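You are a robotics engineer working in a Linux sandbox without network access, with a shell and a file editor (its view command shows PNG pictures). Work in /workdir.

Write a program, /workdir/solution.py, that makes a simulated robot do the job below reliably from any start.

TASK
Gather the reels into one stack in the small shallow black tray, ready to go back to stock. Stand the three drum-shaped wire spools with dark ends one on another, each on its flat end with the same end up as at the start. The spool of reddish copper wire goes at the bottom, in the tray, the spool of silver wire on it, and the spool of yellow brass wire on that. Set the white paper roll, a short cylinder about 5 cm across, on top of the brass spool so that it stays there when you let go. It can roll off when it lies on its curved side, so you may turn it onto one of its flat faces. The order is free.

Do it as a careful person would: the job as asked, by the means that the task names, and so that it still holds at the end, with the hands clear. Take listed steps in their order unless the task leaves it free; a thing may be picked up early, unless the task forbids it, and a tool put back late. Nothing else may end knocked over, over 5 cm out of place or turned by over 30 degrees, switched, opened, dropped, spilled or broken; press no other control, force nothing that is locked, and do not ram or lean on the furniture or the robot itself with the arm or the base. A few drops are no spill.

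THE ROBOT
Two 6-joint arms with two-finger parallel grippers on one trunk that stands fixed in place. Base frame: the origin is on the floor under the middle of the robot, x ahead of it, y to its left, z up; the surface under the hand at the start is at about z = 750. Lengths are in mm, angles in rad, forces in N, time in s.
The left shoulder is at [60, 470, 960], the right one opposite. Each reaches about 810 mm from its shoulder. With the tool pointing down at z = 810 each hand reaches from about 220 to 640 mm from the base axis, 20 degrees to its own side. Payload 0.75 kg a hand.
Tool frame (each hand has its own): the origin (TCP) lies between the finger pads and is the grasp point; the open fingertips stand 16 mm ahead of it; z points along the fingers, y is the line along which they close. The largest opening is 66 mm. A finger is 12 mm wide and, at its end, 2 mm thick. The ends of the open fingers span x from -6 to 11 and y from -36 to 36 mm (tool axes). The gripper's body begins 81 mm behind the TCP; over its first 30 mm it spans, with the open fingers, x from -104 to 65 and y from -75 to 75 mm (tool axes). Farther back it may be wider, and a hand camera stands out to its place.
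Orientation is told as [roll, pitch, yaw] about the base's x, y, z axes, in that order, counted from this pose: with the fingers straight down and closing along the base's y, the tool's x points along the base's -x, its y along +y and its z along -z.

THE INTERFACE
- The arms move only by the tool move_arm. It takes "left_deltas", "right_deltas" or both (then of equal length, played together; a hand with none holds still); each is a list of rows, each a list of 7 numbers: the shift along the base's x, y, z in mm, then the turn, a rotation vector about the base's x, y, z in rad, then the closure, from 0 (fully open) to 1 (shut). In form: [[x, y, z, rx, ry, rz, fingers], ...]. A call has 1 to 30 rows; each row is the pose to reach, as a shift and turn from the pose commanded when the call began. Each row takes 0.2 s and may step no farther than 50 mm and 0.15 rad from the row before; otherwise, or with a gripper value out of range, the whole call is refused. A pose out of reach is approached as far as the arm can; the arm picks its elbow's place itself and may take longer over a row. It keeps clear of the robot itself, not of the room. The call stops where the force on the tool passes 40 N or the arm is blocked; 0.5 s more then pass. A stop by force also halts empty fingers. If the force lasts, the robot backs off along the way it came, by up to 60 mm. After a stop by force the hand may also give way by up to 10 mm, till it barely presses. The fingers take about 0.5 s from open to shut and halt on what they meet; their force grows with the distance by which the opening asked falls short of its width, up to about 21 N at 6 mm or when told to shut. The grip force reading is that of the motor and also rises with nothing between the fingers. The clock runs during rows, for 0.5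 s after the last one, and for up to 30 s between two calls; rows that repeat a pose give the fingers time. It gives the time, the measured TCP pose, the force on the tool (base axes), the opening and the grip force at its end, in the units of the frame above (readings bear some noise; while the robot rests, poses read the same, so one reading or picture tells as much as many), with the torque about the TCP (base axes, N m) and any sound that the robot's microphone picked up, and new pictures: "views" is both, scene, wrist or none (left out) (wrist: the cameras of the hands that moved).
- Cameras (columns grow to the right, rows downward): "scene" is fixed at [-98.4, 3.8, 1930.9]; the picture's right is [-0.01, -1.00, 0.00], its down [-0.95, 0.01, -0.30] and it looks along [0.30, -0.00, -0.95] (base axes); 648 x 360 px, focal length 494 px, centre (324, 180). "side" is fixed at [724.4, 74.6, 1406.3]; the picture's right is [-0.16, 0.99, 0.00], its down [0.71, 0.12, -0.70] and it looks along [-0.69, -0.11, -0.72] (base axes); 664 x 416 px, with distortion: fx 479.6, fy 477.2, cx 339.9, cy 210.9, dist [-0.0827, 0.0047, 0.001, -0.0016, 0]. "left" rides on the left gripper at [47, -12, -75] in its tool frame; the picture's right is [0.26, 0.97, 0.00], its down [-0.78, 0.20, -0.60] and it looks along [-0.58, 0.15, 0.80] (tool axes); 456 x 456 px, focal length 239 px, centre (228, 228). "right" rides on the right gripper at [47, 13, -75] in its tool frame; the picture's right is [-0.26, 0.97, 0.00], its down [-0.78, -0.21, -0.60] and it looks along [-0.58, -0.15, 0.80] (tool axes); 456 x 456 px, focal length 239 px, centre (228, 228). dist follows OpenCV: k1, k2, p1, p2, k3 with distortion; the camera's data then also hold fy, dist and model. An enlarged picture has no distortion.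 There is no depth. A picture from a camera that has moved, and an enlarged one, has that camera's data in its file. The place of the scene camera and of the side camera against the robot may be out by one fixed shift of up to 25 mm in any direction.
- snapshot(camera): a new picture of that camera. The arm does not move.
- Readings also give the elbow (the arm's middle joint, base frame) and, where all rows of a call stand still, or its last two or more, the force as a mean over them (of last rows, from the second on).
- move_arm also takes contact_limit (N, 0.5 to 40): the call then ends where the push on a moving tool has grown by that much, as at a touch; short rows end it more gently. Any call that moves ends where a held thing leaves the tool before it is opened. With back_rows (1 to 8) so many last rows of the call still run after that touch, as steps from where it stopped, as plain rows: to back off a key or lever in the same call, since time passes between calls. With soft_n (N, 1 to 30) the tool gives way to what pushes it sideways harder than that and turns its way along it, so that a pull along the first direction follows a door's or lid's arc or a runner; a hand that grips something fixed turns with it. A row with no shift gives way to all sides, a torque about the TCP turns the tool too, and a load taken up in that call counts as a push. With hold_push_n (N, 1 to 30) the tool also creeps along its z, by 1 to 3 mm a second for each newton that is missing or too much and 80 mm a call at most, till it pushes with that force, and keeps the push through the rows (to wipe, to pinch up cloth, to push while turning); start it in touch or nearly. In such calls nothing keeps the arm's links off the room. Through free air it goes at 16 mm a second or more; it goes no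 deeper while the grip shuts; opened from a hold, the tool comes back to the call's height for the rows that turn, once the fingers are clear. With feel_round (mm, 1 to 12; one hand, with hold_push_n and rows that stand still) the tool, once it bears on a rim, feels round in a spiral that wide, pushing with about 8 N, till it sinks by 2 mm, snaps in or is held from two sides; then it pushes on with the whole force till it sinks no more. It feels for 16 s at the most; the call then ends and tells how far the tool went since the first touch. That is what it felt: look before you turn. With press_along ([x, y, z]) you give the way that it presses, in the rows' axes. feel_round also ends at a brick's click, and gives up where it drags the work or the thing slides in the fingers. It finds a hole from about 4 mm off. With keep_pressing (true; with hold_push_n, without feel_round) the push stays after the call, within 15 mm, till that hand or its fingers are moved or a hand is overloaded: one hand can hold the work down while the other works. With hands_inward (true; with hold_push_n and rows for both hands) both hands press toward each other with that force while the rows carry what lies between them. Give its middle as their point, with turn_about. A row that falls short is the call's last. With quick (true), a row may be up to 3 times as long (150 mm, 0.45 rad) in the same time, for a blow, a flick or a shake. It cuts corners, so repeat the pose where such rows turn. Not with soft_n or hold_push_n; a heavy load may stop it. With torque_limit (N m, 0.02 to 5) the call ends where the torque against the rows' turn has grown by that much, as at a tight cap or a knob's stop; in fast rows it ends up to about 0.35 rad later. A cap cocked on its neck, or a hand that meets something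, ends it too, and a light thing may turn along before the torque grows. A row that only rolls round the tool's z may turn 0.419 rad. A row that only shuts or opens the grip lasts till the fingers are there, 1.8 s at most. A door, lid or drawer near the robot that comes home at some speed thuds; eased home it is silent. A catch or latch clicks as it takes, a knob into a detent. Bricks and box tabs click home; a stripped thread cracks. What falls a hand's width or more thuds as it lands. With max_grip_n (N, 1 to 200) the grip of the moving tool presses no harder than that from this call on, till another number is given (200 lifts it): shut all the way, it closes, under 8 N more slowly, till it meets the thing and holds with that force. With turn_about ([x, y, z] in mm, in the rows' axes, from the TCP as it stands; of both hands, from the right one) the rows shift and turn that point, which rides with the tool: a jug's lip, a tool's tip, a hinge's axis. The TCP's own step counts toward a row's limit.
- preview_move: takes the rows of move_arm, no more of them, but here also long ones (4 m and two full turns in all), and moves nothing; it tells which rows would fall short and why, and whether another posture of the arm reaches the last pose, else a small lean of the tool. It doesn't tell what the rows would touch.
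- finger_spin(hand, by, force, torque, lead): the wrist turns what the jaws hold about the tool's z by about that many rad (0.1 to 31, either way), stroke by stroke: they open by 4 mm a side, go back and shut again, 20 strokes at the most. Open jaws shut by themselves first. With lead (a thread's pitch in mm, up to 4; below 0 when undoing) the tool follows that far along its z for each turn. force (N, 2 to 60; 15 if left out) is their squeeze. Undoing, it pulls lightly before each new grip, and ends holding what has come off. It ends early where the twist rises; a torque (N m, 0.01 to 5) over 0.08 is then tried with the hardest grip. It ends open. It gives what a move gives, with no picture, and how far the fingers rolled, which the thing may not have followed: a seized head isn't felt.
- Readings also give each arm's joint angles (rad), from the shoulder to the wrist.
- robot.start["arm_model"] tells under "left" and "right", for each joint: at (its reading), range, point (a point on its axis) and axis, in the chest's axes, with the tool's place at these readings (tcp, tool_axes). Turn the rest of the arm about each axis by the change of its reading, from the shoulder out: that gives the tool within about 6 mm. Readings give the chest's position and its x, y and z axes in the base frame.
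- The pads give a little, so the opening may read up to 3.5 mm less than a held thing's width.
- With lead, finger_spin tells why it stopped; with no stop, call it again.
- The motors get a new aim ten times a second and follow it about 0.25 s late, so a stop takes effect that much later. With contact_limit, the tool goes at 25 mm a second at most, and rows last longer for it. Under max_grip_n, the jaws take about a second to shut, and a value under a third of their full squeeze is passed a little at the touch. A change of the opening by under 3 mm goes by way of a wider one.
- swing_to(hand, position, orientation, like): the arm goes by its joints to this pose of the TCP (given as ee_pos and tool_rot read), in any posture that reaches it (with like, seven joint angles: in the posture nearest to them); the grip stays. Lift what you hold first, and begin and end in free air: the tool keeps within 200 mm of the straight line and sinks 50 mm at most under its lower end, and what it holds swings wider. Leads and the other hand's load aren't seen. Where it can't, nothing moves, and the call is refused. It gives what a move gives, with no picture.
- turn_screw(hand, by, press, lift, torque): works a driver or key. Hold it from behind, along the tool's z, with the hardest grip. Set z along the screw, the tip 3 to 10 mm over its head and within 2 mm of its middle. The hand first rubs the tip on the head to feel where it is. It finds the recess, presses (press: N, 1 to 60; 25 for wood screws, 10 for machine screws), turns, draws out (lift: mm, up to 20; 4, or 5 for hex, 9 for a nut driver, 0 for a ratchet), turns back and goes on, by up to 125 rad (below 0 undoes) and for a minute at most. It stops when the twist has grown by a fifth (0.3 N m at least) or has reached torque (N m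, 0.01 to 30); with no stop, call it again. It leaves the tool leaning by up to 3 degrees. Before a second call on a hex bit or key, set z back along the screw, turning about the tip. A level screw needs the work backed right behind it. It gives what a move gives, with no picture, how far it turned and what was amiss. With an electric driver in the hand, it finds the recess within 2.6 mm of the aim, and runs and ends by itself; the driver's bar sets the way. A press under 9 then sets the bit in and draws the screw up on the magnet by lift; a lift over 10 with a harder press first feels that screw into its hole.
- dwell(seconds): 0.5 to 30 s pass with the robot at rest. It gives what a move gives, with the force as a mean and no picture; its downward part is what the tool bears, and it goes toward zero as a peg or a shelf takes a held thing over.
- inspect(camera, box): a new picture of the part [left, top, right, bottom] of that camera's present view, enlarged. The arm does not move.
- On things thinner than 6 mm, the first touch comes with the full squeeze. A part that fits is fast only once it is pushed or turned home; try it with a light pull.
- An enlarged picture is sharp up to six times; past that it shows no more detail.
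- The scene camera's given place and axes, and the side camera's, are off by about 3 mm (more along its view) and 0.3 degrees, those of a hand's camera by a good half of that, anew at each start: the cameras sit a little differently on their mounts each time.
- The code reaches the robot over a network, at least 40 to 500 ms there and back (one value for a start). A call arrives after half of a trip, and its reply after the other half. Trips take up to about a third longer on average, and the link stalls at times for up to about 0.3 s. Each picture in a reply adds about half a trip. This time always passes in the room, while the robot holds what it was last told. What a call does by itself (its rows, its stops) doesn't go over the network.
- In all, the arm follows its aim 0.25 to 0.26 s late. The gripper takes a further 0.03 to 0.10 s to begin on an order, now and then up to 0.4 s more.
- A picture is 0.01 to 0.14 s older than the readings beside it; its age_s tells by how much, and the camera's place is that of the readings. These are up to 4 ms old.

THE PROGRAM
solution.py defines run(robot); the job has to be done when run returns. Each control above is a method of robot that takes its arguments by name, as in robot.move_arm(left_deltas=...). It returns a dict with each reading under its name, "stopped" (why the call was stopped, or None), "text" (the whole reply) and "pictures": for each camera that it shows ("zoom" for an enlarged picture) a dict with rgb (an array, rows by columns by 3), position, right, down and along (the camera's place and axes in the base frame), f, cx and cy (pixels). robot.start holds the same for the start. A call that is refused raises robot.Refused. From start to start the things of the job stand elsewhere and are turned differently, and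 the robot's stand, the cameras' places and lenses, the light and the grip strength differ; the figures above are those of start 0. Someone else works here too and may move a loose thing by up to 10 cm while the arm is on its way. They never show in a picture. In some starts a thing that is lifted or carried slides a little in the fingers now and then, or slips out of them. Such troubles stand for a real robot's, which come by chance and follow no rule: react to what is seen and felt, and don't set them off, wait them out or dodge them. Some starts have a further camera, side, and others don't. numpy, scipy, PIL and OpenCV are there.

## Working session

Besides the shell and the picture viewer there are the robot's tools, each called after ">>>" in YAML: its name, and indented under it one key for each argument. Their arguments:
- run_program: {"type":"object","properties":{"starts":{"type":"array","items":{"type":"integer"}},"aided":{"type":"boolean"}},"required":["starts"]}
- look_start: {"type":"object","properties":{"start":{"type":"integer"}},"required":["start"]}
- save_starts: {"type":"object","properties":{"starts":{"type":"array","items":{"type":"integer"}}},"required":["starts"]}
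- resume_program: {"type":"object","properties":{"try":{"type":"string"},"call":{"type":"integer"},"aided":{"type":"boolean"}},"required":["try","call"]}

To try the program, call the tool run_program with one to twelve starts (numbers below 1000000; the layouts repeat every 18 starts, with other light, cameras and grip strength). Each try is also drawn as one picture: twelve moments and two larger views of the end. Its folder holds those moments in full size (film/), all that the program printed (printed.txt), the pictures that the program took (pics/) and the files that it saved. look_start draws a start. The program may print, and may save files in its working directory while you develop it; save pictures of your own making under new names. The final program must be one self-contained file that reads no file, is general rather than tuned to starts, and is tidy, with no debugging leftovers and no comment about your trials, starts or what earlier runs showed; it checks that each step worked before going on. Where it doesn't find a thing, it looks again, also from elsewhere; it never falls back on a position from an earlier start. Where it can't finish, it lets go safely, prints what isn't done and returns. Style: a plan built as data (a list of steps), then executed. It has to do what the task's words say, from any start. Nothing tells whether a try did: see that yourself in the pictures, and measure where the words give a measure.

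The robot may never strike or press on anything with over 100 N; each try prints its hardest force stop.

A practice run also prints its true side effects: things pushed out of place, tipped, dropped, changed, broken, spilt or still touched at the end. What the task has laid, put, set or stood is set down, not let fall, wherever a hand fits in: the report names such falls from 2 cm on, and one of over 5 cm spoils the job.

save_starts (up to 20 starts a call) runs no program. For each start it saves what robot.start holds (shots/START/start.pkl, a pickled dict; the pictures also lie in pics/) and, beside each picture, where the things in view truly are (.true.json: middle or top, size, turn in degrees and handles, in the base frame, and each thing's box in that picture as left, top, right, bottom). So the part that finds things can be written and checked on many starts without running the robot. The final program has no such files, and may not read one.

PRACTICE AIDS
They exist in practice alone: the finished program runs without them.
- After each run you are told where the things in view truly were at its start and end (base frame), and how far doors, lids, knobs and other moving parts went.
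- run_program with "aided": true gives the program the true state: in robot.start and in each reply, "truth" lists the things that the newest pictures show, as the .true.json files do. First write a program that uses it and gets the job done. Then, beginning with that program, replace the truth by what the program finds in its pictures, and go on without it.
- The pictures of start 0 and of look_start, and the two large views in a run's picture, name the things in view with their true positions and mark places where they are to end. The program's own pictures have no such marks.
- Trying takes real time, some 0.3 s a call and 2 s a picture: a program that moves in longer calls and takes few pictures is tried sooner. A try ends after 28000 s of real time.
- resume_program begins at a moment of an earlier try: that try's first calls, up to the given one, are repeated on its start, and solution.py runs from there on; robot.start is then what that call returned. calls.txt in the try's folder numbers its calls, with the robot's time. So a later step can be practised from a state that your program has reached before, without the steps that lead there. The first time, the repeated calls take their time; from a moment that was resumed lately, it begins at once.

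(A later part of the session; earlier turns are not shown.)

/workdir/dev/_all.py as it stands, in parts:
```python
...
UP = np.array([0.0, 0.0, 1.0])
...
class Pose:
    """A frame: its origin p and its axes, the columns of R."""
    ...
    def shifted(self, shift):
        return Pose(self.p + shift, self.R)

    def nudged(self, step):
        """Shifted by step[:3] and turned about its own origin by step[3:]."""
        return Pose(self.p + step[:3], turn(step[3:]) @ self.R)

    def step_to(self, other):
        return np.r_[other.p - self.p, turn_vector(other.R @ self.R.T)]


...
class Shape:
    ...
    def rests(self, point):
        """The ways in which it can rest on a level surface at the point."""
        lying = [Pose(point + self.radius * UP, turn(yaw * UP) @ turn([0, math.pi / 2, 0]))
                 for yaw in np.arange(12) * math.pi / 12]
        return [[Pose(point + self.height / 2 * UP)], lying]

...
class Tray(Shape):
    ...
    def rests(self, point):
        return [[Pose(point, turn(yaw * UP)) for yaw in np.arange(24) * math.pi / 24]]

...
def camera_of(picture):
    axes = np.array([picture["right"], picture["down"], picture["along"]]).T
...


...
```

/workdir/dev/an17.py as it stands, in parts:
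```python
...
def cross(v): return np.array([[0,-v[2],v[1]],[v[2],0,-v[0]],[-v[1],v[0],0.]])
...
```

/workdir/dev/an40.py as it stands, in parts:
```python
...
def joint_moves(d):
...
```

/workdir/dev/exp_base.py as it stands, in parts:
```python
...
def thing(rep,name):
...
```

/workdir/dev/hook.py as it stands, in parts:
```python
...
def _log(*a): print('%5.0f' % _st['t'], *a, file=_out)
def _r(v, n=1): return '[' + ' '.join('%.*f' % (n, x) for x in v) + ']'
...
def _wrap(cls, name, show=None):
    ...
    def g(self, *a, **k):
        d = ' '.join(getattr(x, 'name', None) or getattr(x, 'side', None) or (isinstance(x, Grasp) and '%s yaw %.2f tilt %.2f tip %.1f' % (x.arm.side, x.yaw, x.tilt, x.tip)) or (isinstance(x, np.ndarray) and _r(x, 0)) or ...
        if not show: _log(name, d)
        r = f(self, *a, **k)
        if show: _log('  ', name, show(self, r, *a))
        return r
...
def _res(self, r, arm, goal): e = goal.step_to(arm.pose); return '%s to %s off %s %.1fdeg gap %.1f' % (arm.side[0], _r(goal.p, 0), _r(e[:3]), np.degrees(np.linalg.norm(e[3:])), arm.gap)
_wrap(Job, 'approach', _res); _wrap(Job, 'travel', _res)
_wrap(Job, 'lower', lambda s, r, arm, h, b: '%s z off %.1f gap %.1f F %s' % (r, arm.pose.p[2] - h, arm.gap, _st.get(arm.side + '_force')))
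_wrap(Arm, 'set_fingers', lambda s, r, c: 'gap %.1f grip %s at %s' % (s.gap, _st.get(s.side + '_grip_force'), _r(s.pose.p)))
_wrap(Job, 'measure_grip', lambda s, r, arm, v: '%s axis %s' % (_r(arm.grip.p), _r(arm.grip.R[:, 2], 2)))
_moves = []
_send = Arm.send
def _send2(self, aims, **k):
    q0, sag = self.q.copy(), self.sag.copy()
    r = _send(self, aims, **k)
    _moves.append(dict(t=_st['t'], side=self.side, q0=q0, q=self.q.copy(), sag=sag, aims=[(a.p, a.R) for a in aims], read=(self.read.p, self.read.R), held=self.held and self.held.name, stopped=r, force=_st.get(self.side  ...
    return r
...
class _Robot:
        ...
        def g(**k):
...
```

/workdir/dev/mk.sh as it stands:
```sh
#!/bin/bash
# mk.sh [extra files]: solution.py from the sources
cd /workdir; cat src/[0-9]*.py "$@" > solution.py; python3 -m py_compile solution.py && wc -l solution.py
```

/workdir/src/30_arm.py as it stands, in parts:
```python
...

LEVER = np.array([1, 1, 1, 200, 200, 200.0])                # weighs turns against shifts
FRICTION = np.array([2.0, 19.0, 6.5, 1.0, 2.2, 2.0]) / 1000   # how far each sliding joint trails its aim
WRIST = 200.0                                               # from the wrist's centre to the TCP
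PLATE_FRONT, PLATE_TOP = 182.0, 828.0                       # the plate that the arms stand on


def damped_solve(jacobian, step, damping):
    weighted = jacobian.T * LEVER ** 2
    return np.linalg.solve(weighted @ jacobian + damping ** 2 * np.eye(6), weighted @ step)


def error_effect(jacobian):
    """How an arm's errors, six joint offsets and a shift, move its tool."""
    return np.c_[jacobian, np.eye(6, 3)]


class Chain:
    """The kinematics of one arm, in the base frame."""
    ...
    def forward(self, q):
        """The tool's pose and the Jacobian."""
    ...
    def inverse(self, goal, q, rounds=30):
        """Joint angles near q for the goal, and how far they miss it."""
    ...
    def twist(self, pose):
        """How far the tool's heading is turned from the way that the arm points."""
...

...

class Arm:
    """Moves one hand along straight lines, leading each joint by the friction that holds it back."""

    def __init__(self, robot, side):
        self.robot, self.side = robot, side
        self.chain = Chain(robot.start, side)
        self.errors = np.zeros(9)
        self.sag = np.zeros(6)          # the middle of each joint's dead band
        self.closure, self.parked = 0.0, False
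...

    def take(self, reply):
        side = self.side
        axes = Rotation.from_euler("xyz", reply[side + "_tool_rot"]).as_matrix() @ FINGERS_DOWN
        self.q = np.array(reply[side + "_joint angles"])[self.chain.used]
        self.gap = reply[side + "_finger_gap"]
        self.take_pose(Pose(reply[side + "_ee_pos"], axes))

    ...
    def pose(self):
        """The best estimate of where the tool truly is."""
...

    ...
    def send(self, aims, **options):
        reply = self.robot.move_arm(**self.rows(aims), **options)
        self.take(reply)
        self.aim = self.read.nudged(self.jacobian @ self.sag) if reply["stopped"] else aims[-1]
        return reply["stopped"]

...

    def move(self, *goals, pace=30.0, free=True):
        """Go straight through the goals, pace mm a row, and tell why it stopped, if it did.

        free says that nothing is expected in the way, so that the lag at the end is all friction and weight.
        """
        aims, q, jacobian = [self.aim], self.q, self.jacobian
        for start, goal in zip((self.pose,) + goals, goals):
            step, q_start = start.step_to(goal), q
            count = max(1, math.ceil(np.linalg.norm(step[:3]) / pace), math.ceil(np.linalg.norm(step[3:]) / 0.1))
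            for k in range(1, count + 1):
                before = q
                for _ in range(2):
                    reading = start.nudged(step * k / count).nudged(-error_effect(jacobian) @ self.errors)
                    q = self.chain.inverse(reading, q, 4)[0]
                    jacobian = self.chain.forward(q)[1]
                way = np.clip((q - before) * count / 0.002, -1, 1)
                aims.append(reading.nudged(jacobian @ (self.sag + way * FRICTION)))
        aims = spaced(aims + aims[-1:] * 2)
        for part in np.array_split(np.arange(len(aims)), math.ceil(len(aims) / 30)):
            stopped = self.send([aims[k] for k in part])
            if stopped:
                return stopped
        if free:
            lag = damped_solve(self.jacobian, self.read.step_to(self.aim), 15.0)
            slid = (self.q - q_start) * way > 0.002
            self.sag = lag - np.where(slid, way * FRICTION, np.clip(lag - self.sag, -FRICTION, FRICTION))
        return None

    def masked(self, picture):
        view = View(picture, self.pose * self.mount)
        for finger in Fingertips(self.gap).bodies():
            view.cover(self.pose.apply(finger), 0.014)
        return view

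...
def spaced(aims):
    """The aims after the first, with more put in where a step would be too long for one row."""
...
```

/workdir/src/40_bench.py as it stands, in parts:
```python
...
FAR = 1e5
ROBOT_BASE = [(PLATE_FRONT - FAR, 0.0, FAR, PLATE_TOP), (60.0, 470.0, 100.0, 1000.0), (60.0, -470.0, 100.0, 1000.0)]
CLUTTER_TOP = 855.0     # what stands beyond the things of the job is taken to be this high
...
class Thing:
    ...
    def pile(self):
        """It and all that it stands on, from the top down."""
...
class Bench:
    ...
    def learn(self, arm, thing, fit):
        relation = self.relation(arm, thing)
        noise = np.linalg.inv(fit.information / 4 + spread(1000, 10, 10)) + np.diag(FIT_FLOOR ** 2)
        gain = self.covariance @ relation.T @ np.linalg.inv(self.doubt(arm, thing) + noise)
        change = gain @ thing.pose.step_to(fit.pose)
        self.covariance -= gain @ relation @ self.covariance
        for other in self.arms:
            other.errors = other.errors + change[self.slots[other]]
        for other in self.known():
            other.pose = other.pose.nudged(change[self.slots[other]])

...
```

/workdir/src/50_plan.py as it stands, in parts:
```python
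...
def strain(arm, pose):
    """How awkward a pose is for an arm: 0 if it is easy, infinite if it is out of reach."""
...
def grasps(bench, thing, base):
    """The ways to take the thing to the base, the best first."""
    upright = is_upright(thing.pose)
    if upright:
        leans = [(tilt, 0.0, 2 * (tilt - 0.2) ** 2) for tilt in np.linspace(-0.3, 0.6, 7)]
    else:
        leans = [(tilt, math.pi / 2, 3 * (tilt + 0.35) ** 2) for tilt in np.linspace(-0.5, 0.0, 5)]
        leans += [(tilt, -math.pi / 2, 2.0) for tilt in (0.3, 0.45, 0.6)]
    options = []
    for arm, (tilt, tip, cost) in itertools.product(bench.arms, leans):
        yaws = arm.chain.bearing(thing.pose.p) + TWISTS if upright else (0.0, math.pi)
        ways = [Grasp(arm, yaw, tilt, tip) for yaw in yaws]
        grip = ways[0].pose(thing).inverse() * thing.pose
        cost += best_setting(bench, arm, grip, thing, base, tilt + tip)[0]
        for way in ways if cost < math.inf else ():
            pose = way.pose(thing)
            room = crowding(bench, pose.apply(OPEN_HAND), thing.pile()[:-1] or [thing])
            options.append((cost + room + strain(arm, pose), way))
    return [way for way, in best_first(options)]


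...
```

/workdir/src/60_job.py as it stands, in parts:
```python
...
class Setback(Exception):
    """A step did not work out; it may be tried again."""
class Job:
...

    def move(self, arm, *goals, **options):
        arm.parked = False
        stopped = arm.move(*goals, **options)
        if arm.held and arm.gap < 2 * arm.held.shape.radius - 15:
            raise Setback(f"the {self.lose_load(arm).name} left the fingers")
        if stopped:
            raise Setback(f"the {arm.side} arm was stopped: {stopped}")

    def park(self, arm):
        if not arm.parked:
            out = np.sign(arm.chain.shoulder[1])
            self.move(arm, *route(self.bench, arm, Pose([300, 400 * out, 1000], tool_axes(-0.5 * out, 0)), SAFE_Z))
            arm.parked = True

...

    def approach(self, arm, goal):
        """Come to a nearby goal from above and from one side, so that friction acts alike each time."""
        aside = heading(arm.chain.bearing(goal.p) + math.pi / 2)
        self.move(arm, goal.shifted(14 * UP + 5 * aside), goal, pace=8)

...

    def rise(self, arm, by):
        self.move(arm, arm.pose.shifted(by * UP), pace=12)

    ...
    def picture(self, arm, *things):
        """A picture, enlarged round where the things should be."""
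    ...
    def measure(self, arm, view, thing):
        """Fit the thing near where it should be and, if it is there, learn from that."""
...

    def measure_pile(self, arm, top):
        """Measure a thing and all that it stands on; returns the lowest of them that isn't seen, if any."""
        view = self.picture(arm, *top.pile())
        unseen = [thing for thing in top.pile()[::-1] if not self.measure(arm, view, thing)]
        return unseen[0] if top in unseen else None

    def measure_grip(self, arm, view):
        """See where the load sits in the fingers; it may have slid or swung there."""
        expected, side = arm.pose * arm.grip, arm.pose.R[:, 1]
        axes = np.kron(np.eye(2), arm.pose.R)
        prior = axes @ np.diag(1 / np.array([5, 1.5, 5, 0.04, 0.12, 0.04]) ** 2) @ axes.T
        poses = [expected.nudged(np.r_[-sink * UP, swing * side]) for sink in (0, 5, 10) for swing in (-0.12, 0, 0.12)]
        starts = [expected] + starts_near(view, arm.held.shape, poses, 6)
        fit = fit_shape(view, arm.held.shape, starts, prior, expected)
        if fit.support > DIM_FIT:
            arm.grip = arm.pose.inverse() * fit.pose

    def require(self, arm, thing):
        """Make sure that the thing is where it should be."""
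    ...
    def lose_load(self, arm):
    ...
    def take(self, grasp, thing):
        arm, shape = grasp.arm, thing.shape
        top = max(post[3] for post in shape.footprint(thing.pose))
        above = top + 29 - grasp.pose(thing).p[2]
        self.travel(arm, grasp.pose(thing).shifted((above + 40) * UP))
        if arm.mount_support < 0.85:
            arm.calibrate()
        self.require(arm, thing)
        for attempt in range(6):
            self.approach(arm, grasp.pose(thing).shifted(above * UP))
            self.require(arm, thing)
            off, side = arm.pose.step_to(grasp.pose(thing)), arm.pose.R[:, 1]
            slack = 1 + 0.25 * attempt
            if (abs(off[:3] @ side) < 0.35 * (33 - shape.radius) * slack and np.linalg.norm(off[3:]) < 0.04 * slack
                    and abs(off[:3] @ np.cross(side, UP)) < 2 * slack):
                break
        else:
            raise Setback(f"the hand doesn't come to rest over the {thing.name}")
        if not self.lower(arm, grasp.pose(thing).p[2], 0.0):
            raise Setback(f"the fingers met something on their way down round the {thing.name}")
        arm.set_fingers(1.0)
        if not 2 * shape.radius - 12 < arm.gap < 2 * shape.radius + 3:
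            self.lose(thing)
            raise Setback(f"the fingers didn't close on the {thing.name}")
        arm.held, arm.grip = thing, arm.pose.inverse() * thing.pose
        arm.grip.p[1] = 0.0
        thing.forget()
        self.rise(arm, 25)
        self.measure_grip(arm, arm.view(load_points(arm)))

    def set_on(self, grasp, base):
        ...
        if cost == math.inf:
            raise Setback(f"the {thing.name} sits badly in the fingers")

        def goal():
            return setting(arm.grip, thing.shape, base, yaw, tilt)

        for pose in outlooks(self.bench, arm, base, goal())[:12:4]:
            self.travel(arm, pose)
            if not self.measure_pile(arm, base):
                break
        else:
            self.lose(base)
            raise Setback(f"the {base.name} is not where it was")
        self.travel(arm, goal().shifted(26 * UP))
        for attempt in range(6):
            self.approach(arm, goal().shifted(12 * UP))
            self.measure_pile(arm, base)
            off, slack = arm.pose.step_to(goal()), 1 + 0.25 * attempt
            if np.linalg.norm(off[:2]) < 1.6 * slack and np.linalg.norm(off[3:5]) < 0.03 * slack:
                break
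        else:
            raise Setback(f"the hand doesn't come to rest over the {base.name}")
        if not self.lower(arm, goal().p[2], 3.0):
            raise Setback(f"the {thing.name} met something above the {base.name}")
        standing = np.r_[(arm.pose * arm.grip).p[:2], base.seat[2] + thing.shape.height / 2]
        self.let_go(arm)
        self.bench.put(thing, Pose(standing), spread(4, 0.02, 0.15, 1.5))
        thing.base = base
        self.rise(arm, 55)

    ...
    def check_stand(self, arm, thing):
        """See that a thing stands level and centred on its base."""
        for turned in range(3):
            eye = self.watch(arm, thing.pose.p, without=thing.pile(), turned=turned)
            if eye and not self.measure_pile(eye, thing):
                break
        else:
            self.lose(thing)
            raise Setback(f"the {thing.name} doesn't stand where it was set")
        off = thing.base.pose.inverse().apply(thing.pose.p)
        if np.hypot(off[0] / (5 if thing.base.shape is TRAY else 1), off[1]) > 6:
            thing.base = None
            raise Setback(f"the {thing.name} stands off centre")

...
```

```bash
cd /workdir; python3 - <<'E'
p='src/30_arm.py'; s=open(p).read()
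a=s.index("LEVER = "); b=s.index("def error_effect")
s=s[:a]+'''LEVER = np.array([1, 1, 1, 200, 200, 200.0])    # weighs turns against shifts
FINE_LEVER = np.array([1, 1, 1, 60, 60, 60.0])
WRIST = 200.0                                   # from the wrist's centre to the TCP
PLATE_FRONT, PLATE_TOP = 182.0, 828.0           # the plate that the arms stand on
FRICTION = np.array([2.0, 19.0, 5.2, 1.5, 2.5, 2.0]) / 1000     # how far each sliding joint trails its aim,
SCATTER = np.array([2.0, 4.0, 4.0, 3.5, 4.0, 4.0]) / 1000       # how unevenly it comes to rest,
SAG = np.array([0.0, 5.0, 2.0, 1.0, 0.0, 0.0]) * 1e-5           # and how far it sags for each mm of its lever
SIDEWAYS, DOWNWARD = np.array([1, 0, 0, 1, 1, 1]), np.array([1, 1, 0, 1, 1, 1])     # the joints for fine moves


def damped_solve(jacobian, step, damping, lever=LEVER):
    weighted = jacobian.T * lever ** 2
    return np.linalg.solve(weighted @ jacobian + damping ** 2 * np.eye(6), weighted @ step)


'''+s[b:]
a=s.index("class Arm:"); b=s.index("    def take(self, reply)")
s=s[:a]+'''class Lag:
    """A Kalman filter of how far the tool rests from its aim.

    The unknowns are the shift and turn of the command that the aim was counted from, then each joint's sag and friction.
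    """
    DRIFT = np.diag(np.r_[np.zeros(6), 0, 2, 2, 4, 4, 0, np.zeros(6)] * 1e-6) ** 2

    def __init__(self):
        self.values = np.r_[np.zeros(6), SAG, FRICTION]
        self.covariance = np.diag(np.r_[np.zeros(6), 0.2 * SAG, 0.12 * FRICTION] ** 2)

    @staticmethod
    def terms(tool, jacobian, way):
        command = np.eye(6)
        command[3:, 3:] = tool.R
        return np.c_[command, jacobian * jacobian[2], jacobian * way]

    def aim(self, tool, jacobian, way):
        return tool.nudged(self.terms(tool, jacobian, way) @ self.values)

    def learn(self, tool, jacobian, aim, way):
        """way tells how each joint slid last; one that didn't slide may rest anywhere within its friction."""
        to_joints = damped_solve(jacobian, np.eye(6), 10.0)
        terms = to_joints @ self.terms(tool, jacobian, way)
        miss = to_joints @ tool.step_to(aim) - terms @ self.values
        noise = np.diag((SCATTER + 2 * FRICTION * (way == 0)) ** 2)
        self.covariance += self.DRIFT
        gain = self.covariance @ terms.T @ np.linalg.inv(terms @ self.covariance @ terms.T + noise)
        self.values += gain @ miss
        self.covariance -= gain @ terms @ self.covariance

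    def restart(self, tool, jacobian):
        """Count the aim anew from where the tool rests."""
        self.covariance[:6] = self.covariance[:, :6] = 0.0
        self.covariance[:6, :6] = np.diag((30 / LEVER) ** 2)
        self.learn(tool, jacobian, tool, np.zeros(6))
        return tool


class Arm:
    """Moves one hand, leading each joint by the friction and the weight that hold it back."""

    def __init__(self, robot, side):
        self.robot, self.side = robot, side
        self.chain, self.lag = Chain(robot.start, side), Lag()
        self.errors = np.zeros(9)
        self.closure, self.parked = 0.0, False
        self.held, self.grip = None, Pose()     # what it holds, and where in the tool frame
        self.take(robot.start)
        self.aim, self.q_seen = self.lag.restart(self.read, self.jacobian), self.q
        self.picture = robot.start["pictures"][side]
        self.mount = self.given_mount = self.read.inverse() * camera_of(self.picture)
        self.mount_support = 0.0

'''+s[b:]
s=s.replace('''self.aim = self.read.nudged(self.jacobian @ self.sag) if reply["stopped"] else aims[-1]''','''self.aim = self.lag.restart(self.read, self.jacobian) if reply["stopped"] else aims[-1]''')
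a=s.index("    def move(self, *goals"); b=s.index("    def masked")
s=s[:a]+'''    def move(self, *goals, pace=30.0):
        """Go straight through the goals, pace mm a row, and tell why it stopped, if it did."""
        path, q, jacobian = [self.q], self.q, self.jacobian
        for start, goal in zip((self.pose,) + goals, goals):
            step = start.step_to(goal)
            count = max(1, math.ceil(np.linalg.norm(step[:3]) / pace), math.ceil(np.linalg.norm(step[3:]) / 0.1))
            for k in range(1, count + 1):
                for _ in range(2):
                    reading = start.nudged(step * k / count).nudged(-error_effect(jacobian) @ self.errors)
                    q = self.chain.inverse(reading, q, 4)[0]
                    jacobian = self.chain.forward(q)[1]
                path.append(q)
        return self.follow(np.array(path), free=True)

    def creep(self, goal, joints):
        """A short move by only some of the joints; the others stay stuck, and so add nothing to the scatter."""
        for _ in range(2):
            q = self.q
            for _ in range(3):
                read, jacobian = self.chain.forward(q)
                step = read.nudged(error_effect(jacobian) @ self.errors).step_to(goal)
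                q = q + damped_solve(jacobian * joints, step, 2.0, FINE_LEVER)
            joints = np.abs(q - self.q) > 0.002
        count = 1 + math.ceil(np.linalg.norm(goal.p - self.pose.p) / 6)
        return self.follow(np.linspace(self.q, np.where(joints, q, self.q), count + 1), free=False)

    def follow(self, path, free):
        """Lead the joints along a path. free says that nothing is in the way, so that the lag can be learnt."""
        ways = np.clip(np.diff(path, axis=0) / 0.0004, -1, 1)
        aims = [self.lag.aim(*self.chain.forward(q), way) for q, way in zip(path[1:], ways)]
        aims = spaced([self.aim] + aims + aims[-1:] * 2)
        for part in np.array_split(np.arange(len(aims)), math.ceil(len(aims) / 30)):
            stopped = self.send([aims[k] for k in part])
            if stopped:
                return stopped
        if free:
            last_run = np.cumprod(ways[::-1] == np.sign(ways[-1]), axis=0) * np.diff(path, axis=0)[::-1]
            self.lag.learn(self.read, self.jacobian, self.aim, ways[-1] * (np.abs(last_run.sum(0)) > 2 * SCATTER))
        return None

'''+s[b:]
open(p,'w').write(s)

p='src/60_job.py'; s=open(p).read()
a=s.index("    def move(self, arm"); b=s.index("    def park")
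s=s[:a]+'''    def moved(self, arm, stopped):
        arm.parked = False
        if arm.held and arm.gap < 2 * arm.held.shape.radius - 15:
            raise Setback(f"the {self.lose_load(arm).name} left the fingers")
        if stopped:
            raise Setback(f"the {arm.side} arm was stopped: {stopped}")

    def move(self, arm, *goals, **options):
        self.moved(arm, arm.move(*goals, **options))

'''+s[b:]
a=s.index("    def approach(self"); b=s.index("    def rise")
s=s[:a]+'''    def hover(self, arm, goal, above, look, tolerance):
        """Come to rest over a goal that is renewed after each look, within tolerance along the tool's x and y."""
        def misses():
            off, side = (goal().p - arm.pose.p), arm.pose.R[:, 1]
            return np.abs([off @ np.cross(side, UP), off @ side]) / tolerance

        for attempt in range(5):
            if arm.pose.p[2] < goal().p[2] + above + 8:
                self.move(arm, goal().shifted((above + 14) * UP), goal().shifted(above * UP), pace=8)
            else:
                self.move(arm, goal().shifted(above * UP), pace=8)
            look()
            off = arm.pose.step_to(goal().shifted(above * UP))
            if np.linalg.norm(off[:2]) < 4 + attempt and np.linalg.norm(off[3:]) < 0.04 + 0.005 * attempt:
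                for trim in range(4):
                    if misses().max() < 1 + 0.15 * (attempt + trim):
                        return
                    self.moved(arm, arm.creep(Pose([*goal().p[:2], arm.pose.p[2]], goal().R), SIDEWAYS))
        raise Setback(f"the {arm.side} hand doesn't come to rest where it should")

    def lower(self, arm, goal, beyond):
        """Go straight down, aiming a little beyond the goal, and tell whether the hand got there."""
        for extra in (0, 2, 4):
            self.moved(arm, arm.creep(goal.shifted(-(beyond + extra) * UP), DOWNWARD))
            if arm.pose.p[2] < goal.p[2] + 2.5 - beyond / 3:
                return True
        return arm.pose.p[2] < goal.p[2] + 4

'''+s[b:]
a=s.index("        for attempt in range(6):\n            self.approach(arm, grasp.pose"); b=s.index('            raise Setback(f"the fingers met')
s=s[:a]+'''        self.hover(arm, lambda: grasp.pose(thing), above, lambda: self.require(arm, thing),
                   (2.0, 0.3 * (33 - shape.radius)))
        if not self.lower(arm, grasp.pose(thing), 0.0):
'''+s[b:]
a=s.index("        for attempt in range(6):\n            self.approach(arm, goal()"); b=s.index('            raise Setback(f"the {thing.name} met')
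s=s[:a]+'''        self.hover(arm, goal, 12, lambda: self.measure_pile(arm, base), (1.8, 1.8))
        if not self.lower(arm, goal(), 3.0):
'''+s[b:]
s=s.replace("        standing = np.r_","        self.measure_pile(arm, base)\n        standing = np.r_")
a=s.index("    def measure_pile"); b=s.index("    def measure_grip")
s=s[:a]+'''    def measure_pile(self, arm, top):
        """Measure a thing and all that it stands on; returns the lowest of them that isn't seen, if any."""
        view = self.picture(arm, *top.pile())
        unseen = [thing for thing in top.pile() if not self.measure(arm, view, thing)]
        return unseen[-1] if top in unseen else None

'''+s[b:]
s=s.replace("off[1]) > 6:","off[1]) > 8:")
open(p,'w').write(s)

p='src/40_bench.py'; s=open(p).read()
s=s.replace("fit.information / 4 +","fit.information / 16 +")
s=s.replace("ROBOT_BASE = [(PLATE_FRONT - FAR, 0.0, FAR, PLATE_TOP),","ROBOT_BASE = [(PLATE_FRONT - 10 - FAR, 0.0, FAR, PLATE_TOP - 10),")
open(p,'w').write(s)
p='src/50_plan.py'; s=open(p).read()
s=s.replace("options.append((cost + room + strain(arm, pose), way))","options.append((cost + room + strain(arm, pose) + 0.6 * math.sin(arm.chain.twist(pose)) ** 2, way))")
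open(p,'w').write(s)

p='dev/hook.py'; s=open(p).read()
s=s.replace("_wrap(Job, 'approach', _res); _wrap(Job, 'travel', _res)","""_wrap(Job, 'travel', _res)
def _res2(self, r, goal, *a): e = goal.step_to(self.pose); return '%s off %s (tool y %.1f) %.1fdeg' % (self.side[0], _r(e[:3]), e[:3] @ self.pose.R[:, 1], np.degrees(np.linalg.norm(e[3:])))
_wrap(Arm, 'creep', _res2)
_mv = Job.move
def _mv2(self, arm, *g, **k):
    _mv(self, arm, *g, **k)
    if k.get('pace') == 8: _log('   approach', _res2(arm, None, g[-1]))
Job.move = _mv2""")
s=s.replace("(r, arm.pose.p[2] - h,","(r, arm.pose.p[2] - h.p[2],")
s=s.replace("self.sag.copy()","self.lag.values.copy()")
s=s.replace("x.arm.side, x.yaw,","x.arm.side, x.yaw,")
open(p,'w').write(s)
E
dev/mk.sh dev/hook.py
```

```text
1446 solution.py
```

>>> run_program:
  starts: [19,20,21,22]
  aided: true

```text
start 19: the program ran to its end; ended at 233 s after 132 calls; force stops 0; side effects: none; picture: runs/009_start19/film.png
truly, at the start (base frame, mm): copper wire spool middle [220.0, -8.0, 763.0], turned 102.0 degrees; black tray top [393.0, -23.0, 754.0], turned -93.0 degrees; silver wire spool middle [279.0, -104.0, 763.0], turned 35.0 degrees; brass wire spool middle [317.0, 156.0, 763.0], turned -117.0 degrees; tag roll middle [306.0, -332.0, 775.0], turned 130.0 degrees; black tray middle [393.0, -23.0, 758.0], turned -93.0 degrees; malachite wrapped pendant middle [470.0, 215.0, 754.0], turned -90.0 degrees; bench scale tare button middle [499.0, -195.0, 769.0], slid to -0.0 (shut 0.0, open 2.0); coin middle [472.0, -12.0, 751.0], turned -90.0 degrees; box lid middle [545.0, 265.0, 797.0], turned -90.0 degrees; coin middle [498.0, -35.0, 751.0], turned -20.0 degrees; coin middle [526.0, -8.0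, 751.0], turned 50.0 degrees; gift box middle [545.0, 265.0, 773.0], turned -90.0 degrees; rubber stamp middle [585.0, 5.0, 789.0], turned 0.0 degrees; rose quartz wrapped pendant middle [470.0, 330.0, 754.0], turned -90.0 degrees; order card middle [605.0, 115.0, 751.0], turned -90.0 degrees
truly, at the end (base frame, mm): copper wire spool middle [394.0, -23.0, 767.0], turned -71.0 degrees; black tray top [393.0, -23.0, 754.0], turned -93.0 degrees; silver wire spool middle [395.0, -23.0, 793.0], turned -128.0 degrees; brass wire spool middle [396.0, -22.0, 819.0], turned -173.0 degrees; tag roll middle [395.0, -21.0, 852.0], turned -135.0 degrees; cash box key middle [491.0, -409.0, 796.0], turned to 0.0 degrees (shut 0.0, open 90.0); garnet wrapped pendant middle [476.0, 359.0, 754.0], turned -90.0 degrees; rose quartz wrapped pendant middle [470.0, 330.0, 754.0], turned -90.0 degrees; turquoise wrapped pendant middle [472.0, 477.0, 754.0], turned -90.0 degrees; lid of the cash box middle [562.0, -405.0, 828.0], turned to -0.0 degrees (shut 0.0, open 100.0); water jug middle [560.0, 415.0, 822.0], turned 110.0 degrees; jewellery brush middle [490.0, 560.0, 767.0], turned -90.0 degrees; box lid middle [545.0, 265.0, 797.0], turned -90.0 degrees; malachite wrapped pendant middle [470.0, 215.0, 754.0], turned -90.0 degrees; cash box middle [558.0, -405.0, 777.0], turned -90.0 degrees; gift box middle [545.0, 265.0, 773.0], turned -90.0 degrees
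truly, parts that move: bench scale tare button slides from 0 (shut) to 2 (open) mm: -0 at the start, -0 to -0 on the way, -0 at the end; cash box key turns from 0 (shut) to 90 (open) degrees: 0 at the start, 0 to 0 on the way, 0 at the end; lid of the cash box turns from 0 (shut) to 100 (open) degrees: -0 at the start, -0 to -0 on the way, -0 at the end; turntable switch turns from -12 (shut) to 12 (open) degrees: -12 at the start, -12 to -12 on the way, -12 at the end
While trying to stand the silver spool on the copper spool: the silver spool is not where it was.
The stack stands.

start 20: the program ran to its end; ended at 210 s after 116 calls; force stops 0; side effects: none; picture: runs/009_start20/film.png
truly, at the start (base frame, mm): copper wire spool middle [252.0, 67.0, 763.0], turned -48.0 degrees; black tray top [385.0, 30.0, 754.0], turned 86.0 degrees; silver wire spool middle [273.0, -104.0, 763.0], turned 119.0 degrees; brass wire spool middle [335.0, 239.0, 763.0], turned -56.0 degrees; tag roll middle [376.0, -126.0, 775.0], turned 91.0 degrees; malachite wrapped pendant middle [470.0, 265.0, 754.0], turned -90.0 degrees; box lid middle [545.0, 315.0, 797.0], turned -90.0 degrees; black tray middle [385.0, 30.0, 758.0], turned 86.0 degrees; bench scale tare button middle [499.0, -145.0, 769.0], slid to -0.0 (shut 0.0, open 2.0); gift box middle [545.0, 315.0, 773.0], turned -90.0 degrees; rose quartz wrapped pendant middle [470.0, 380.0, 754.0], turned -90.0 degrees; coin middle [472.0, 38.0, 751.0], turned -90.0 degrees; garnet wrapped pendant middle [476.0, 409.0, 754.0], turned -90.0 degrees; coin middle [498.0, 15.0, 751.0], turned -20.0 degrees; coin middle [526.0, 42.0, 751.0], turned 50.0 degrees; order card middle [605.0, 165.0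, 751.0], turned -90.0 degrees
truly, at the end (base frame, mm): copper wire spool middle [386.0, 30.0, 767.0], turned 80.0 degrees; black tray top [385.0, 30.0, 754.0], turned 86.0 degrees; silver wire spool middle [386.0, 29.0, 793.0], turned -156.0 degrees; brass wire spool middle [388.0, 28.0, 819.0], turned -52.0 degrees; tag roll middle [388.0, 28.0, 852.0], turned 165.0 degrees; cash box key middle [491.0, -359.0, 796.0], turned to 0.0 degrees (shut 0.0, open 90.0); rose quartz wrapped pendant middle [470.0, 380.0, 754.0], turned -90.0 degrees; garnet wrapped pendant middle [476.0, 409.0, 754.0], turned -90.0 degrees; lid of the cash box middle [562.0, -355.0, 828.0], turned to -0.0 degrees (shut 0.0, open 100.0); water jug middle [560.0, 465.0, 822.0], turned 110.0 degrees; malachite wrapped pendant middle [470.0, 265.0, 754.0], turned -90.0 degrees; box lid middle [545.0, 315.0, 797.0], turned -90.0 degrees; gift box middle [545.0, 315.0, 773.0], turned -90.0 degrees; cash box middle [558.0, -355.0, 777.0], turned -90.0 degrees; bench scale tare button middle [499.0, -145.0, 769.0], slid to -0.0 (shut 0.0, open 2.0)
truly, parts that move: bench scale tare button slides from 0 (shut) to 2 (open) mm: -0 at the start, -0 to -0 on the way, -0 at the end; cash box key turns from 0 (shut) to 90 (open) degrees: 0 at the start, 0 to 0 on the way, 0 at the end; lid of the cash box turns from 0 (shut) to 100 (open) degrees: -0 at the start, -0 to -0 on the way, -0 at the end; turntable switch turns from -12 (shut) to 12 (open) degrees: -12 at the start, -12 to -12 on the way, -12 at the end
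The stack stands.

start 21: the program ran to its end; ended at 253 s after 124 calls; force stops 0; side effects: none; picture: runs/009_start21/film.png
truly, at the start (base frame, mm): copper wire spool middle [245.0, 130.0, 763.0], turned 153.0 degrees; black tray top [388.0, -59.0, 754.0], turned 102.0 degrees; silver wire spool middle [218.0, -99.0, 763.0], turned 102.0 degrees; brass wire spool middle [371.0, 215.0, 763.0], turned -155.0 degrees; tag roll middle [287.0, -323.0, 775.0], turned 22.0 degrees; black tray middle [388.0, -59.0, 758.0], turned 102.0 degrees; bench scale tare button middle [499.0, -145.0, 769.0], slid to -0.0 (shut 0.0, open 2.0); coin middle [472.0, 38.0, 751.0], turned -90.0 degrees; malachite wrapped pendant middle [470.0, 265.0, 754.0], turned -90.0 degrees; coin middle [498.0, 15.0, 751.0], turned -20.0 degrees; coin middle [526.0, 42.0, 751.0], turned 50.0 degrees; rubber stamp middle [585.0, 55.0, 789.0], turned 0.0 degrees; box lid middle [545.0, 315.0, 797.0], turned -90.0 degrees; lid of the cash box middle [562.0, -355.0, 828.0], turned to -0.0 degrees (shut 0.0, open 100.0); bench scale middle [585.0, -90.0, 759.0], turned -90.0 degrees; gift box middle [545.0, 315.0, 773.0], turned -90.0 degrees
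truly, at the end (base frame, mm): copper wire spool middle [390.0, -58.0, 767.0], turned 46.0 degrees; black tray top [388.0, -59.0, 754.0], turned 102.0 degrees; silver wire spool middle [391.0, -58.0, 793.0], turned -51.0 degrees; brass wire spool middle [394.0, -60.0, 819.0], turned 118.0 degrees; tag roll middle [394.0, -59.0, 852.0], turned -12.0 degrees; cash box key middle [491.0, -359.0, 796.0], turned to 0.0 degrees (shut 0.0, open 90.0); rose quartz wrapped pendant middle [470.0, 380.0, 754.0], turned -90.0 degrees; garnet wrapped pendant middle [476.0, 409.0, 754.0], turned -90.0 degrees; lid of the cash box middle [562.0, -355.0, 828.0], turned to -0.0 degrees (shut 0.0, open 100.0); water jug middle [560.0, 465.0, 822.0], turned 110.0 degrees; malachite wrapped pendant middle [470.0, 265.0, 754.0], turned -90.0 degrees; box lid middle [545.0, 315.0, 797.0], turned -90.0 degrees; gift box middle [545.0, 315.0, 773.0], turned -90.0 degrees; cash box middle [558.0, -355.0, 777.0], turned -90.0 degrees; bench scale tare button middle [499.0, -145.0, 769.0], slid to -0.0 (shut 0.0, open 2.0); black tray middle [388.0, -59.0, 758.0], turned 102.0 degrees
truly, parts that move: bench scale tare button slides from 0 (shut) to 2 (open) mm: -0 at the start, -0 to -0 on the way, -0 at the end; lid of the cash box turns from 0 (shut) to 100 (open) degrees: -0 at the start, -0 to -0 on the way, -0 at the end; cash box key turns from 0 (shut) to 90 (open) degrees: 0 at the start, 0 to 0 on the way, 0 at the end; turntable switch turns from -12 (shut) to 12 (open) degrees: -12 at the start, -12 to -12 on the way, -12 at the end
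The stack stands.

start 22: the program ran to its end; ended at 895 s after 583 calls; force stops 1, the hardest at 40 N; side effects: none; picture: runs/009_start22/film.png
truly, at the start (base frame, mm): copper wire spool middle [387.0, 120.0, 763.0], turned 129.0 degrees; black tray top [505.0, 59.0, 754.0], turned 87.0 degrees; silver wire spool middle [343.0, -59.0, 763.0], turned 73.0 degrees; brass wire spool middle [433.0, 285.0, 763.0], turned 52.0 degrees; tag roll middle [475.0, -215.0, 775.0], turned -41.0 degrees; coin middle [572.0, 138.0, 751.0], turned -90.0 degrees; malachite wrapped pendant middle [570.0, 365.0, 754.0], turned -90.0 degrees; black tray middle [505.0, 59.0, 758.0], turned 87.0 degrees; coin middle [598.0, 115.0, 751.0], turned -20.0 degrees; coin middle [626.0, 142.0, 751.0], turned 50.0 degrees; box lid middle [645.0, 415.0, 797.0], turned -90.0 degrees; rubber stamp middle [685.0, 155.0, 789.0], turned 0.0 degrees; bench scale tare button middle [599.0, -45.0, 769.0], slid to -0.0 (shut 0.0, open 2.0); gift box middle [645.0, 415.0, 773.0], turned -90.0 degrees; order card middle [705.0, 265.0, 751.0], turned -90.0 degrees; rose quartz wrapped pendant middle [570.0, 480.0, 754.0], turned -90.0 degrees
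truly, at the end (base frame, mm): copper wire spool middle [506.0, 58.0, 767.0], turned -140.0 degrees; black tray top [505.0, 59.0, 754.0], turned 87.0 degrees; silver wire spool middle [508.0, 58.0, 793.0], turned 100.0 degrees; brass wire spool middle [509.0, 57.0, 819.0], turned 105.0 degrees; tag roll middle [509.0, 56.0, 852.0], turned -60.0 degrees; malachite wrapped pendant middle [570.0, 365.0, 754.0], turned -90.0 degrees; rose quartz wrapped pendant middle [570.0, 480.0, 754.0], turned -90.0 degrees; cash box key middle [591.0, -259.0, 796.0], turned to 0.0 degrees (shut 0.0, open 90.0); garnet wrapped pendant middle [576.0, 509.0, 754.0], turned -90.0 degrees; box lid middle [645.0, 415.0, 797.0], turned -90.0 degrees; gift box middle [645.0, 415.0, 773.0], turned -90.0 degrees; lid of the cash box middle [662.0, -255.0, 828.0], turned to -0.0 degrees (shut 0.0, open 100.0); turquoise wrapped pendant middle [572.0, 627.0, 754.0], turned -90.0 degrees; water jug middle [660.0, 565.0, 822.0], turned 110.0 degrees
truly, parts that move: bench scale tare button slides from 0 (shut) to 2 (open) mm: -0 at the start, -0 to -0 on the way, -0 at the end; cash box key turns from 0 (shut) to 90 (open) degrees: 0 at the start, 0 to 0 on the way, 0 at the end; lid of the cash box turns from 0 (shut) to 100 (open) degrees: -0 at the start, -0 to -0 on the way, -0 at the end; turntable switch turns from -12 (shut) to 12 (open) degrees: -12 at the start, -12 to -12 on the way, -12 at the end; glass cleaner spray trigger turns from 0 (shut) to 20 (open) degrees: -0 at the start, -0 to -0 on the way, -0 at the end; top steel drawer cabinet drawer slides from 0 (shut) to 315 (open) mm: 0 at the start, 0 to 0 on the way, 0 at the end
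While trying to stand the silver spool on the copper spool: the silver spool is not where it was.
While trying to stand the roll on the brass spool: the right arm was stopped: stopped in row 21 (right hand): the force on the tool passed its limit at 40 N (the readings are from after the stop); the commanded pose is now the measured one.
While trying to stand the roll on the brass spool: the roll doesn't stand where it was set.
While trying to find the tray, the spools and the roll: can't find the roll.
While trying to find the tray, the spools and the roll: can't find the roll.
While trying to find the tray, the spools and the roll: can't find the roll.
While trying to find the tray, the spools and the roll: can't find the roll.
While trying to find the tray, the spools and the roll: can't find the roll.
Not done: find the tray, the spools and the roll; stand the roll on the brass spool; check the stack.
```

```bash
cd /workdir; cat > dev/log.sh <<'E'
#!/bin/bash
# log.sh run t0 t1 [grep -v pattern]
awk -v a=$2 -v b=$3 '$1>=a && $1<=b' /workdir/runs/$1/out.txt | grep -v 'measure_grip \[' | grep -Ev "${4:-zzzz}" | sed 's/  */ /g; s/ wire spool//' | cut -c1-140
E
chmod +x dev/log.sh; grep -nE "PRINT|take|set_on|check_stand" runs/009_start22/out.txt | cut -c1-120 | head -24; grep -h -E "creep|approach" runs/009_start19/out.txt runs/009_start21/out.txt| sed 's/  */ /g' | head -70
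```

```text
28:   47 take left yaw -1.72 tilt 0.45 tip 0.0 copper spool
39:   63 set_on left yaw -1.72 tilt 0.45 tip 0.0 tray
59:   81 check_stand left copper spool
63:   86 take left yaw -1.39 tilt 0.45 tip 0.0 silver spool
70:   94 PRINT While trying to stand the silver spool on the copper spool: the silver spool is not where it was.
77:  106 take left yaw -0.95 tilt 0.30 tip 0.0 silver spool
89:  120 set_on left yaw -0.95 tilt 0.30 tip 0.0 copper spool
112:  138 check_stand left silver spool
117:  141 take left yaw -1.66 tilt 0.45 tip 0.0 brass spool
128:  156 set_on left yaw -1.66 tilt 0.45 tip 0.0 silver spool
154:  176 check_stand left brass spool
160:  178 take right yaw 0.00 tilt -0.25 tip 1.6 roll
171:  202 set_on right yaw 0.00 tilt -0.25 tip 1.6 brass spool
174:  208 PRINT While trying to stand the roll on the brass spool: the right arm was stopped: stopped in row 21 (right h
185:  231 take right yaw 3.14 tilt -0.25 tip 1.6 roll
200:  258 set_on right yaw 3.14 tilt -0.25 tip 1.6 brass spool
236:  288 check_stand right roll
238:  288 PRINT While trying to stand the roll on the brass spool: the roll doesn't stand where it was set.
293:  405 PRINT While trying to find the tray, the spools and the roll: can't find the roll.
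347:  515 PRINT While trying to find the tray, the spools and the roll: can't find the roll.
406:  639 PRINT While trying to find the tray, the spools and the roll: can't find the roll.
462:  762 PRINT While trying to find the tray, the spools and the roll: can't find the roll.
520:  889 PRINT While trying to find the tray, the spools and the roll: can't find the roll.
522:  895 PRINT Not done: find the tray, the spools and the roll; stand the roll on the brass spool; check the stack.
 49 approach r off [-0.1 -1.3 -2.0] (tool y 1.3) 0.6deg
 52 creep r off [1.0 -0.0 0.7] (tool y -0.0) 0.5deg
 68 approach r off [0.1 0.1 1.7] (tool y 0.1) 0.3deg
 71 creep r off [0.5 0.0 3.8] (tool y 0.1) 0.1deg
 85 approach r off [-0.5 -0.7 0.3] (tool y -0.2) 0.1deg
 104 approach r off [0.1 -0.2 -0.6] (tool y 0.1) 0.4deg
 106 creep r off [0.1 -0.4 0.0] (tool y 0.3) 0.3deg
 108 creep r off [0.2 0.4 0.5] (tool y -0.4) 0.3deg
 126 approach r off [0.3 0.3 0.8] (tool y 0.3) 0.4deg
 128 creep r off [0.3 0.0 3.1] (tool y -0.0) 0.3deg
 151 approach l off [-0.8 0.1 -1.4] (tool y 0.3) 0.2deg
 152 creep l off [0.8 -0.4 0.2] (tool y -0.7) 1.4deg
 154 creep l off [-0.2 1.3 -0.3] (tool y 1.3) 0.9deg
 156 creep l off [1.2 0.9 -0.4] (tool y 0.5) 0.7deg
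 168 approach l off [0.4 -0.5 4.0] (tool y -0.2) 0.4deg
 171 creep l off [0.3 0.6 3.2] (tool y 0.6) 0.5deg
 195 approach r off [-1.1 -1.2 -1.3] (tool y -1.6) 0.3deg
 198 creep r off [-0.6 -0.3 -1.2] (tool y -0.6) 2.0deg
 214 approach r off [0.7 0.4 2.0] (tool y 0.2) 0.6deg
 216 creep r off [-1.1 0.5 2.9] (tool y 0.9) 0.8deg
 66 approach r off [-0.1 -1.8 -0.9] (tool y 0.6) 0.4deg
 68 creep r off [0.1 0.5 0.3] (tool y -0.2) 0.7deg
 70 creep r off [-0.2 -0.0 0.6] (tool y 0.1) 0.4deg
 85 approach r off [-1.3 -0.9 -3.0] (tool y -0.9) 0.6deg
 87 creep r off [0.4 0.4 3.5] (tool y 0.4) 0.4deg
 111 approach r off [-0.9 0.2 -2.6] (tool y -0.0) 0.1deg
 113 creep r off [0.4 1.2 -0.7] (tool y -1.2) 0.9deg
 115 creep r off [0.6 0.3 -0.3] (tool y -0.4) 0.7deg
 117 creep r off [-0.2 0.3 -1.2] (tool y -0.2) 0.5deg
 136 approach r off [-0.3 0.5 1.9] (tool y 0.6) 0.4deg
 138 creep r off [0.5 0.8 3.5] (tool y 0.7) 0.3deg
 163 approach l off [0.0 -0.1 -0.1] (tool y -0.1) 0.3deg
 166 creep l off [0.1 0.3 -0.7] (tool y 0.2) 0.5deg
 181 approach l off [0.9 -0.0 3.1] (tool y 0.7) 0.3deg
 184 creep l off [1.0 0.1 1.1] (tool y 0.9) 0.6deg
 186 creep l off [1.8 -2.0 5.3] (tool y 0.5) 0.4deg
 188 creep l off [2.0 -2.0 7.2] (tool y 0.7) 0.5deg
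 190 creep l off [1.8 -2.2 9.1] (tool y 0.5) 0.6deg
 213 approach r off [-0.0 -0.9 -1.2] (tool y -0.9) 0.5deg
 216 creep r off [0.7 0.2 -1.1] (tool y -0.1) 1.5deg
 231 approach r off [-0.9 0.5 0.3] (tool y 0.5) 0.5deg
 234 creep r off [-1.2 0.7 2.7] (tool y 0.7) 0.6deg
```

```bash
cd /workdir; dev/log.sh 009_start22 178 300 'Tray|sup 0.00'; python3 dev/an40.py 009_start22 200 212
```

```text
 178 travel l to [409 146 949] off [-0.1 2.6 -3.2] 0.8deg gap 66.0
 178 v057 measure Spool sup 0.59 seen 1.00 d [-0.3 -0.4 0.4] [0.0 -0.2 -0.1] sd [6.5 6.6 5.1]
 178 v058 measure Spool sup 0.44 seen 0.53 d [0.1 -0.5 -3.3] [-0.4 -0.2 0.2] sd [3.1 3.1 2.3]
 178 v059 measure Spool sup 0.34 seen 0.63 d [0.5 -1.0 0.8] [-0.8 -0.7 0.2] sd [1.3 1.1 1.9]
 178 take right yaw 0.00 tilt -0.25 tip 1.6 roll
 192 travel r to [465 -208 869] off [-1.5 -1.2 -0.6] 0.3deg gap 66.0
 192 v061 measure Roll sup 0.86 seen 1.00 d [0.4 -3.3 -1.0] [-1.1 -0.4 -0.1] sd [6.4 8.1 5.1]
 195 approach r off [-0.2 -0.5 0.1] (tool y 0.5) 0.2deg
 195 v062 measure Roll sup 0.80 seen 1.00 d [-0.2 -0.2 -0.3] [-0.1 -0.1 -0.0] sd [1.6 1.8 2.2]
 199 creep r off [0.2 1.9 0.8] (tool y -1.5) 0.8deg
 199 lower True z off 0.8 gap 66.0 F [-2.9, -1.6, 4.7]
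 201 set_fingers gap 47.6 grip 26.9 at [464.6 -207.0 774.3]
 202 TRUTH tag roll [474.0, -214.0, 799.0] -41.0
 202 v063 measure_grip Roll sup 0.83 seen 0.57 d [1.3 -1.3 0.0] [0.2 0.2 -0.1] sd [2.0 1.7 2.5]
 202 set_on right yaw 0.00 tilt -0.25 tip 1.6 brass spool
 208 STOPPED stopped in row 21 (right hand): the force on the tool passed its limit at 40 N (the readings are from after the stop); the comm
 208 TRUTH tag roll [441.0, -69.0, 827.0] -144.0
 208 PRINT While trying to stand the roll on the brass spool: the right arm was stopped: stopped in row 21 (right hand): the force on the to
 208 recover 
 210 TRUTH tag roll [447.0, -65.0, 775.0] -144.0
 210 set_fingers gap 65.6 grip 0.1 at [448.1 -61.3 826.6]
 217 travel r to [360 -283 980] off [3.2 1.6 15.9] 1.9deg gap 65.6
 217 v064 fit_resting Roll sup 0.53 seen 1.00 d [3.9 2.5 -6.1] [-0.5 -0.3 2.2] sd [10.0 10.0 6.0]
 217 v065 fit_resting Roll sup 0.55 seen 1.00 d [3.5 1.7 -1.1] [-0.4 -0.2 2.1] sd [10.0 10.0 6.0]
 223 v066 fit_resting Roll sup 0.85 seen 1.00 d [-0.7 0.3 1.4] [-0.0 0.0 6.3] sd [10.0 10.0 6.0]
 223 examine [456 -58 776]
 231 travel r to [366 -152 895] off [1.3 0.1 16.9] 2.1deg gap 65.6
 231 v067 fit_resting Roll sup 0.80 seen 1.00 d [0.4 0.1 1.4] [0.4 -0.5 -8.1] sd [10.0 10.0 6.0]
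 231 take right yaw 3.14 tilt -0.25 tip 1.6 roll
 242 travel r to [436 -67 869] off [0.0 1.5 11.1] 1.2deg gap 65.6
 242 v068 measure Roll sup 0.74 seen 1.00 d [-0.7 -2.2 -1.1] [-0.8 0.8 0.0] sd [5.0 4.9 5.0]
 245 approach r off [-0.9 0.8 9.5] (tool y -1.2) 0.5deg
 245 v069 measure Roll sup 0.80 seen 1.00 d [0.2 0.0 0.8] [0.3 -0.3 0.0] sd [1.9 1.9 2.5]
 247 creep r off [-0.7 0.6 -1.3] (tool y -0.9) 0.4deg
 251 creep r off [0.5 -0.0 4.6] (tool y 0.4) 0.6deg
 252 creep r off [0.6 0.5 6.0] (tool y -0.0) 0.5deg
 254 creep r off [1.1 1.0 7.4] (tool y -0.2) 0.3deg
 254 lower True z off 3.4 gap 65.6 F [-3.0, -4.5, 5.0]
 256 TRUTH tag roll [447.0, -63.0, 775.0] -143.0
 256 set_fingers gap 48.3 grip 27.1 at [438.3 -65.7 776.6]
 258 TRUTH tag roll [447.0, -63.0, 802.0] -143.0
 258 v070 measure_grip Roll sup 0.89 seen 0.67 d [1.1 0.5 -0.2] [0.1 -0.2 0.6] sd [2.1 1.6 2.5]
 258 set_on right yaw 3.14 tilt -0.25 tip 1.6 brass spool
 264 TRUTH tag roll [420.0, -53.0, 809.0] 89.0
 270 TRUTH tag roll [447.0, 19.0, 897.0] -115.0
 270 travel r to [440 18 889] off [1.4 -3.3 9.5] 2.6deg gap 48.4
 270 v071 measure_grip Roll sup 0.88 seen 0.77 d [0.0 0.2 -0.0] [-0.0 0.1 0.0] sd [1.2 2.3 2.5]
 270 v072 measure Spool sup 0.83 seen 0.72 d [-1.4 -2.5 -3.0] [-0.6 0.0 0.1] sd [8.2 8.4 8.3]
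 273 TRUTH tag roll [508.0, 60.0, 897.0] -125.0
 273 travel r to [505 55 885] off [-1.1 1.1 16.4] 1.6deg gap 48.4
 275 TRUTH tag roll [511.0, 57.0, 874.0] -112.0
 275 approach r off [2.5 -1.1 7.5] (tool y -2.7) 0.8deg
 275 v076 measure_grip Roll sup 0.80 seen 0.81 d [0.0 0.1 0.0] [-0.1 -0.1 0.0] sd [1.2 2.3 2.5]
 275 v077 measure Spool sup 0.83 seen 0.67 d [-0.0 -0.1 -0.0] [0.1 -0.1 -0.1] sd [3.8 3.5 5.0]
 277 creep r off [1.3 -0.7 -2.6] (tool y -1.5) 0.6deg
 280 TRUTH tag roll [510.0, 56.0, 860.0] -101.0
 280 creep r off [1.0 -1.8 9.1] (tool y -1.6) 0.9deg
 281 TRUTH tag roll [510.0, 56.0, 858.0] -120.0
 281 creep r off [1.0 -2.0 9.2] (tool y -1.8) 1.9deg
 283 TRUTH tag roll [509.0, 56.0, 854.0] -127.0
 283 creep r off [0.1 -2.5 6.5] (tool y -1.2) 1.9deg
 283 lower True z off -0.5 gap 48.4 F [-2.0, -4.7, 4.8]
 283 v081 measure_grip Roll sup 0.89 seen 0.82 d [0.0 0.1 0.0] [0.2 0.2 0.0] sd [1.2 2.3 2.5]
 283 v082 measure Spool sup 0.64 seen 0.77 d [-0.2 0.1 -0.3] [0.1 -0.1 -0.2] sd [2.1 1.9 2.8]
 283 v083 measure Spool sup 0.70 seen 0.14 d [1.1 -0.5 0.1] [0.1 -0.4 -0.0] sd [1.4 1.4 1.7]
 286 TRUTH tag roll [509.0, 56.0, 852.0] -60.0
 286 set_fingers gap 66.0 grip 0.1 at [504.9 53.2 858.5]
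 288 check_stand right roll
 288 lose roll
 288 PRINT While trying to stand the roll on the brass spool: the roll doesn't stand where it was set.
 288 recover 
 201 r n 4 | dq    0.4    2.7   -3.3    0.1    4.7    0.1 | lag    3.0    8.0   22.4  -33.0  -63.4   32.5 | sag 1412.4 -12055.5
 202 r n 5 | dq   -0.2  -49.9   -3.2   22.0   54.4  -27.3 | lag    5.4  -28.1   10.8  -33.3  -55.5   31.3 | sag 1412.4 -12055.5
 208 r n21 | dq  108.7  566.4 -1217.4  355.0  848.5 1731.4 | lag    9.3   11.3   71.5  -15.9  -49.2   10.4 | sag 1413.0 -12497.2
 210 r n 4 | dq   -0.6   -6.4   11.5    1.2   -8.2   -2.5 | lag    0.6    6.4  -11.5   -1.2    8.2    2.5 | sag -3045.3 -15332.0
```

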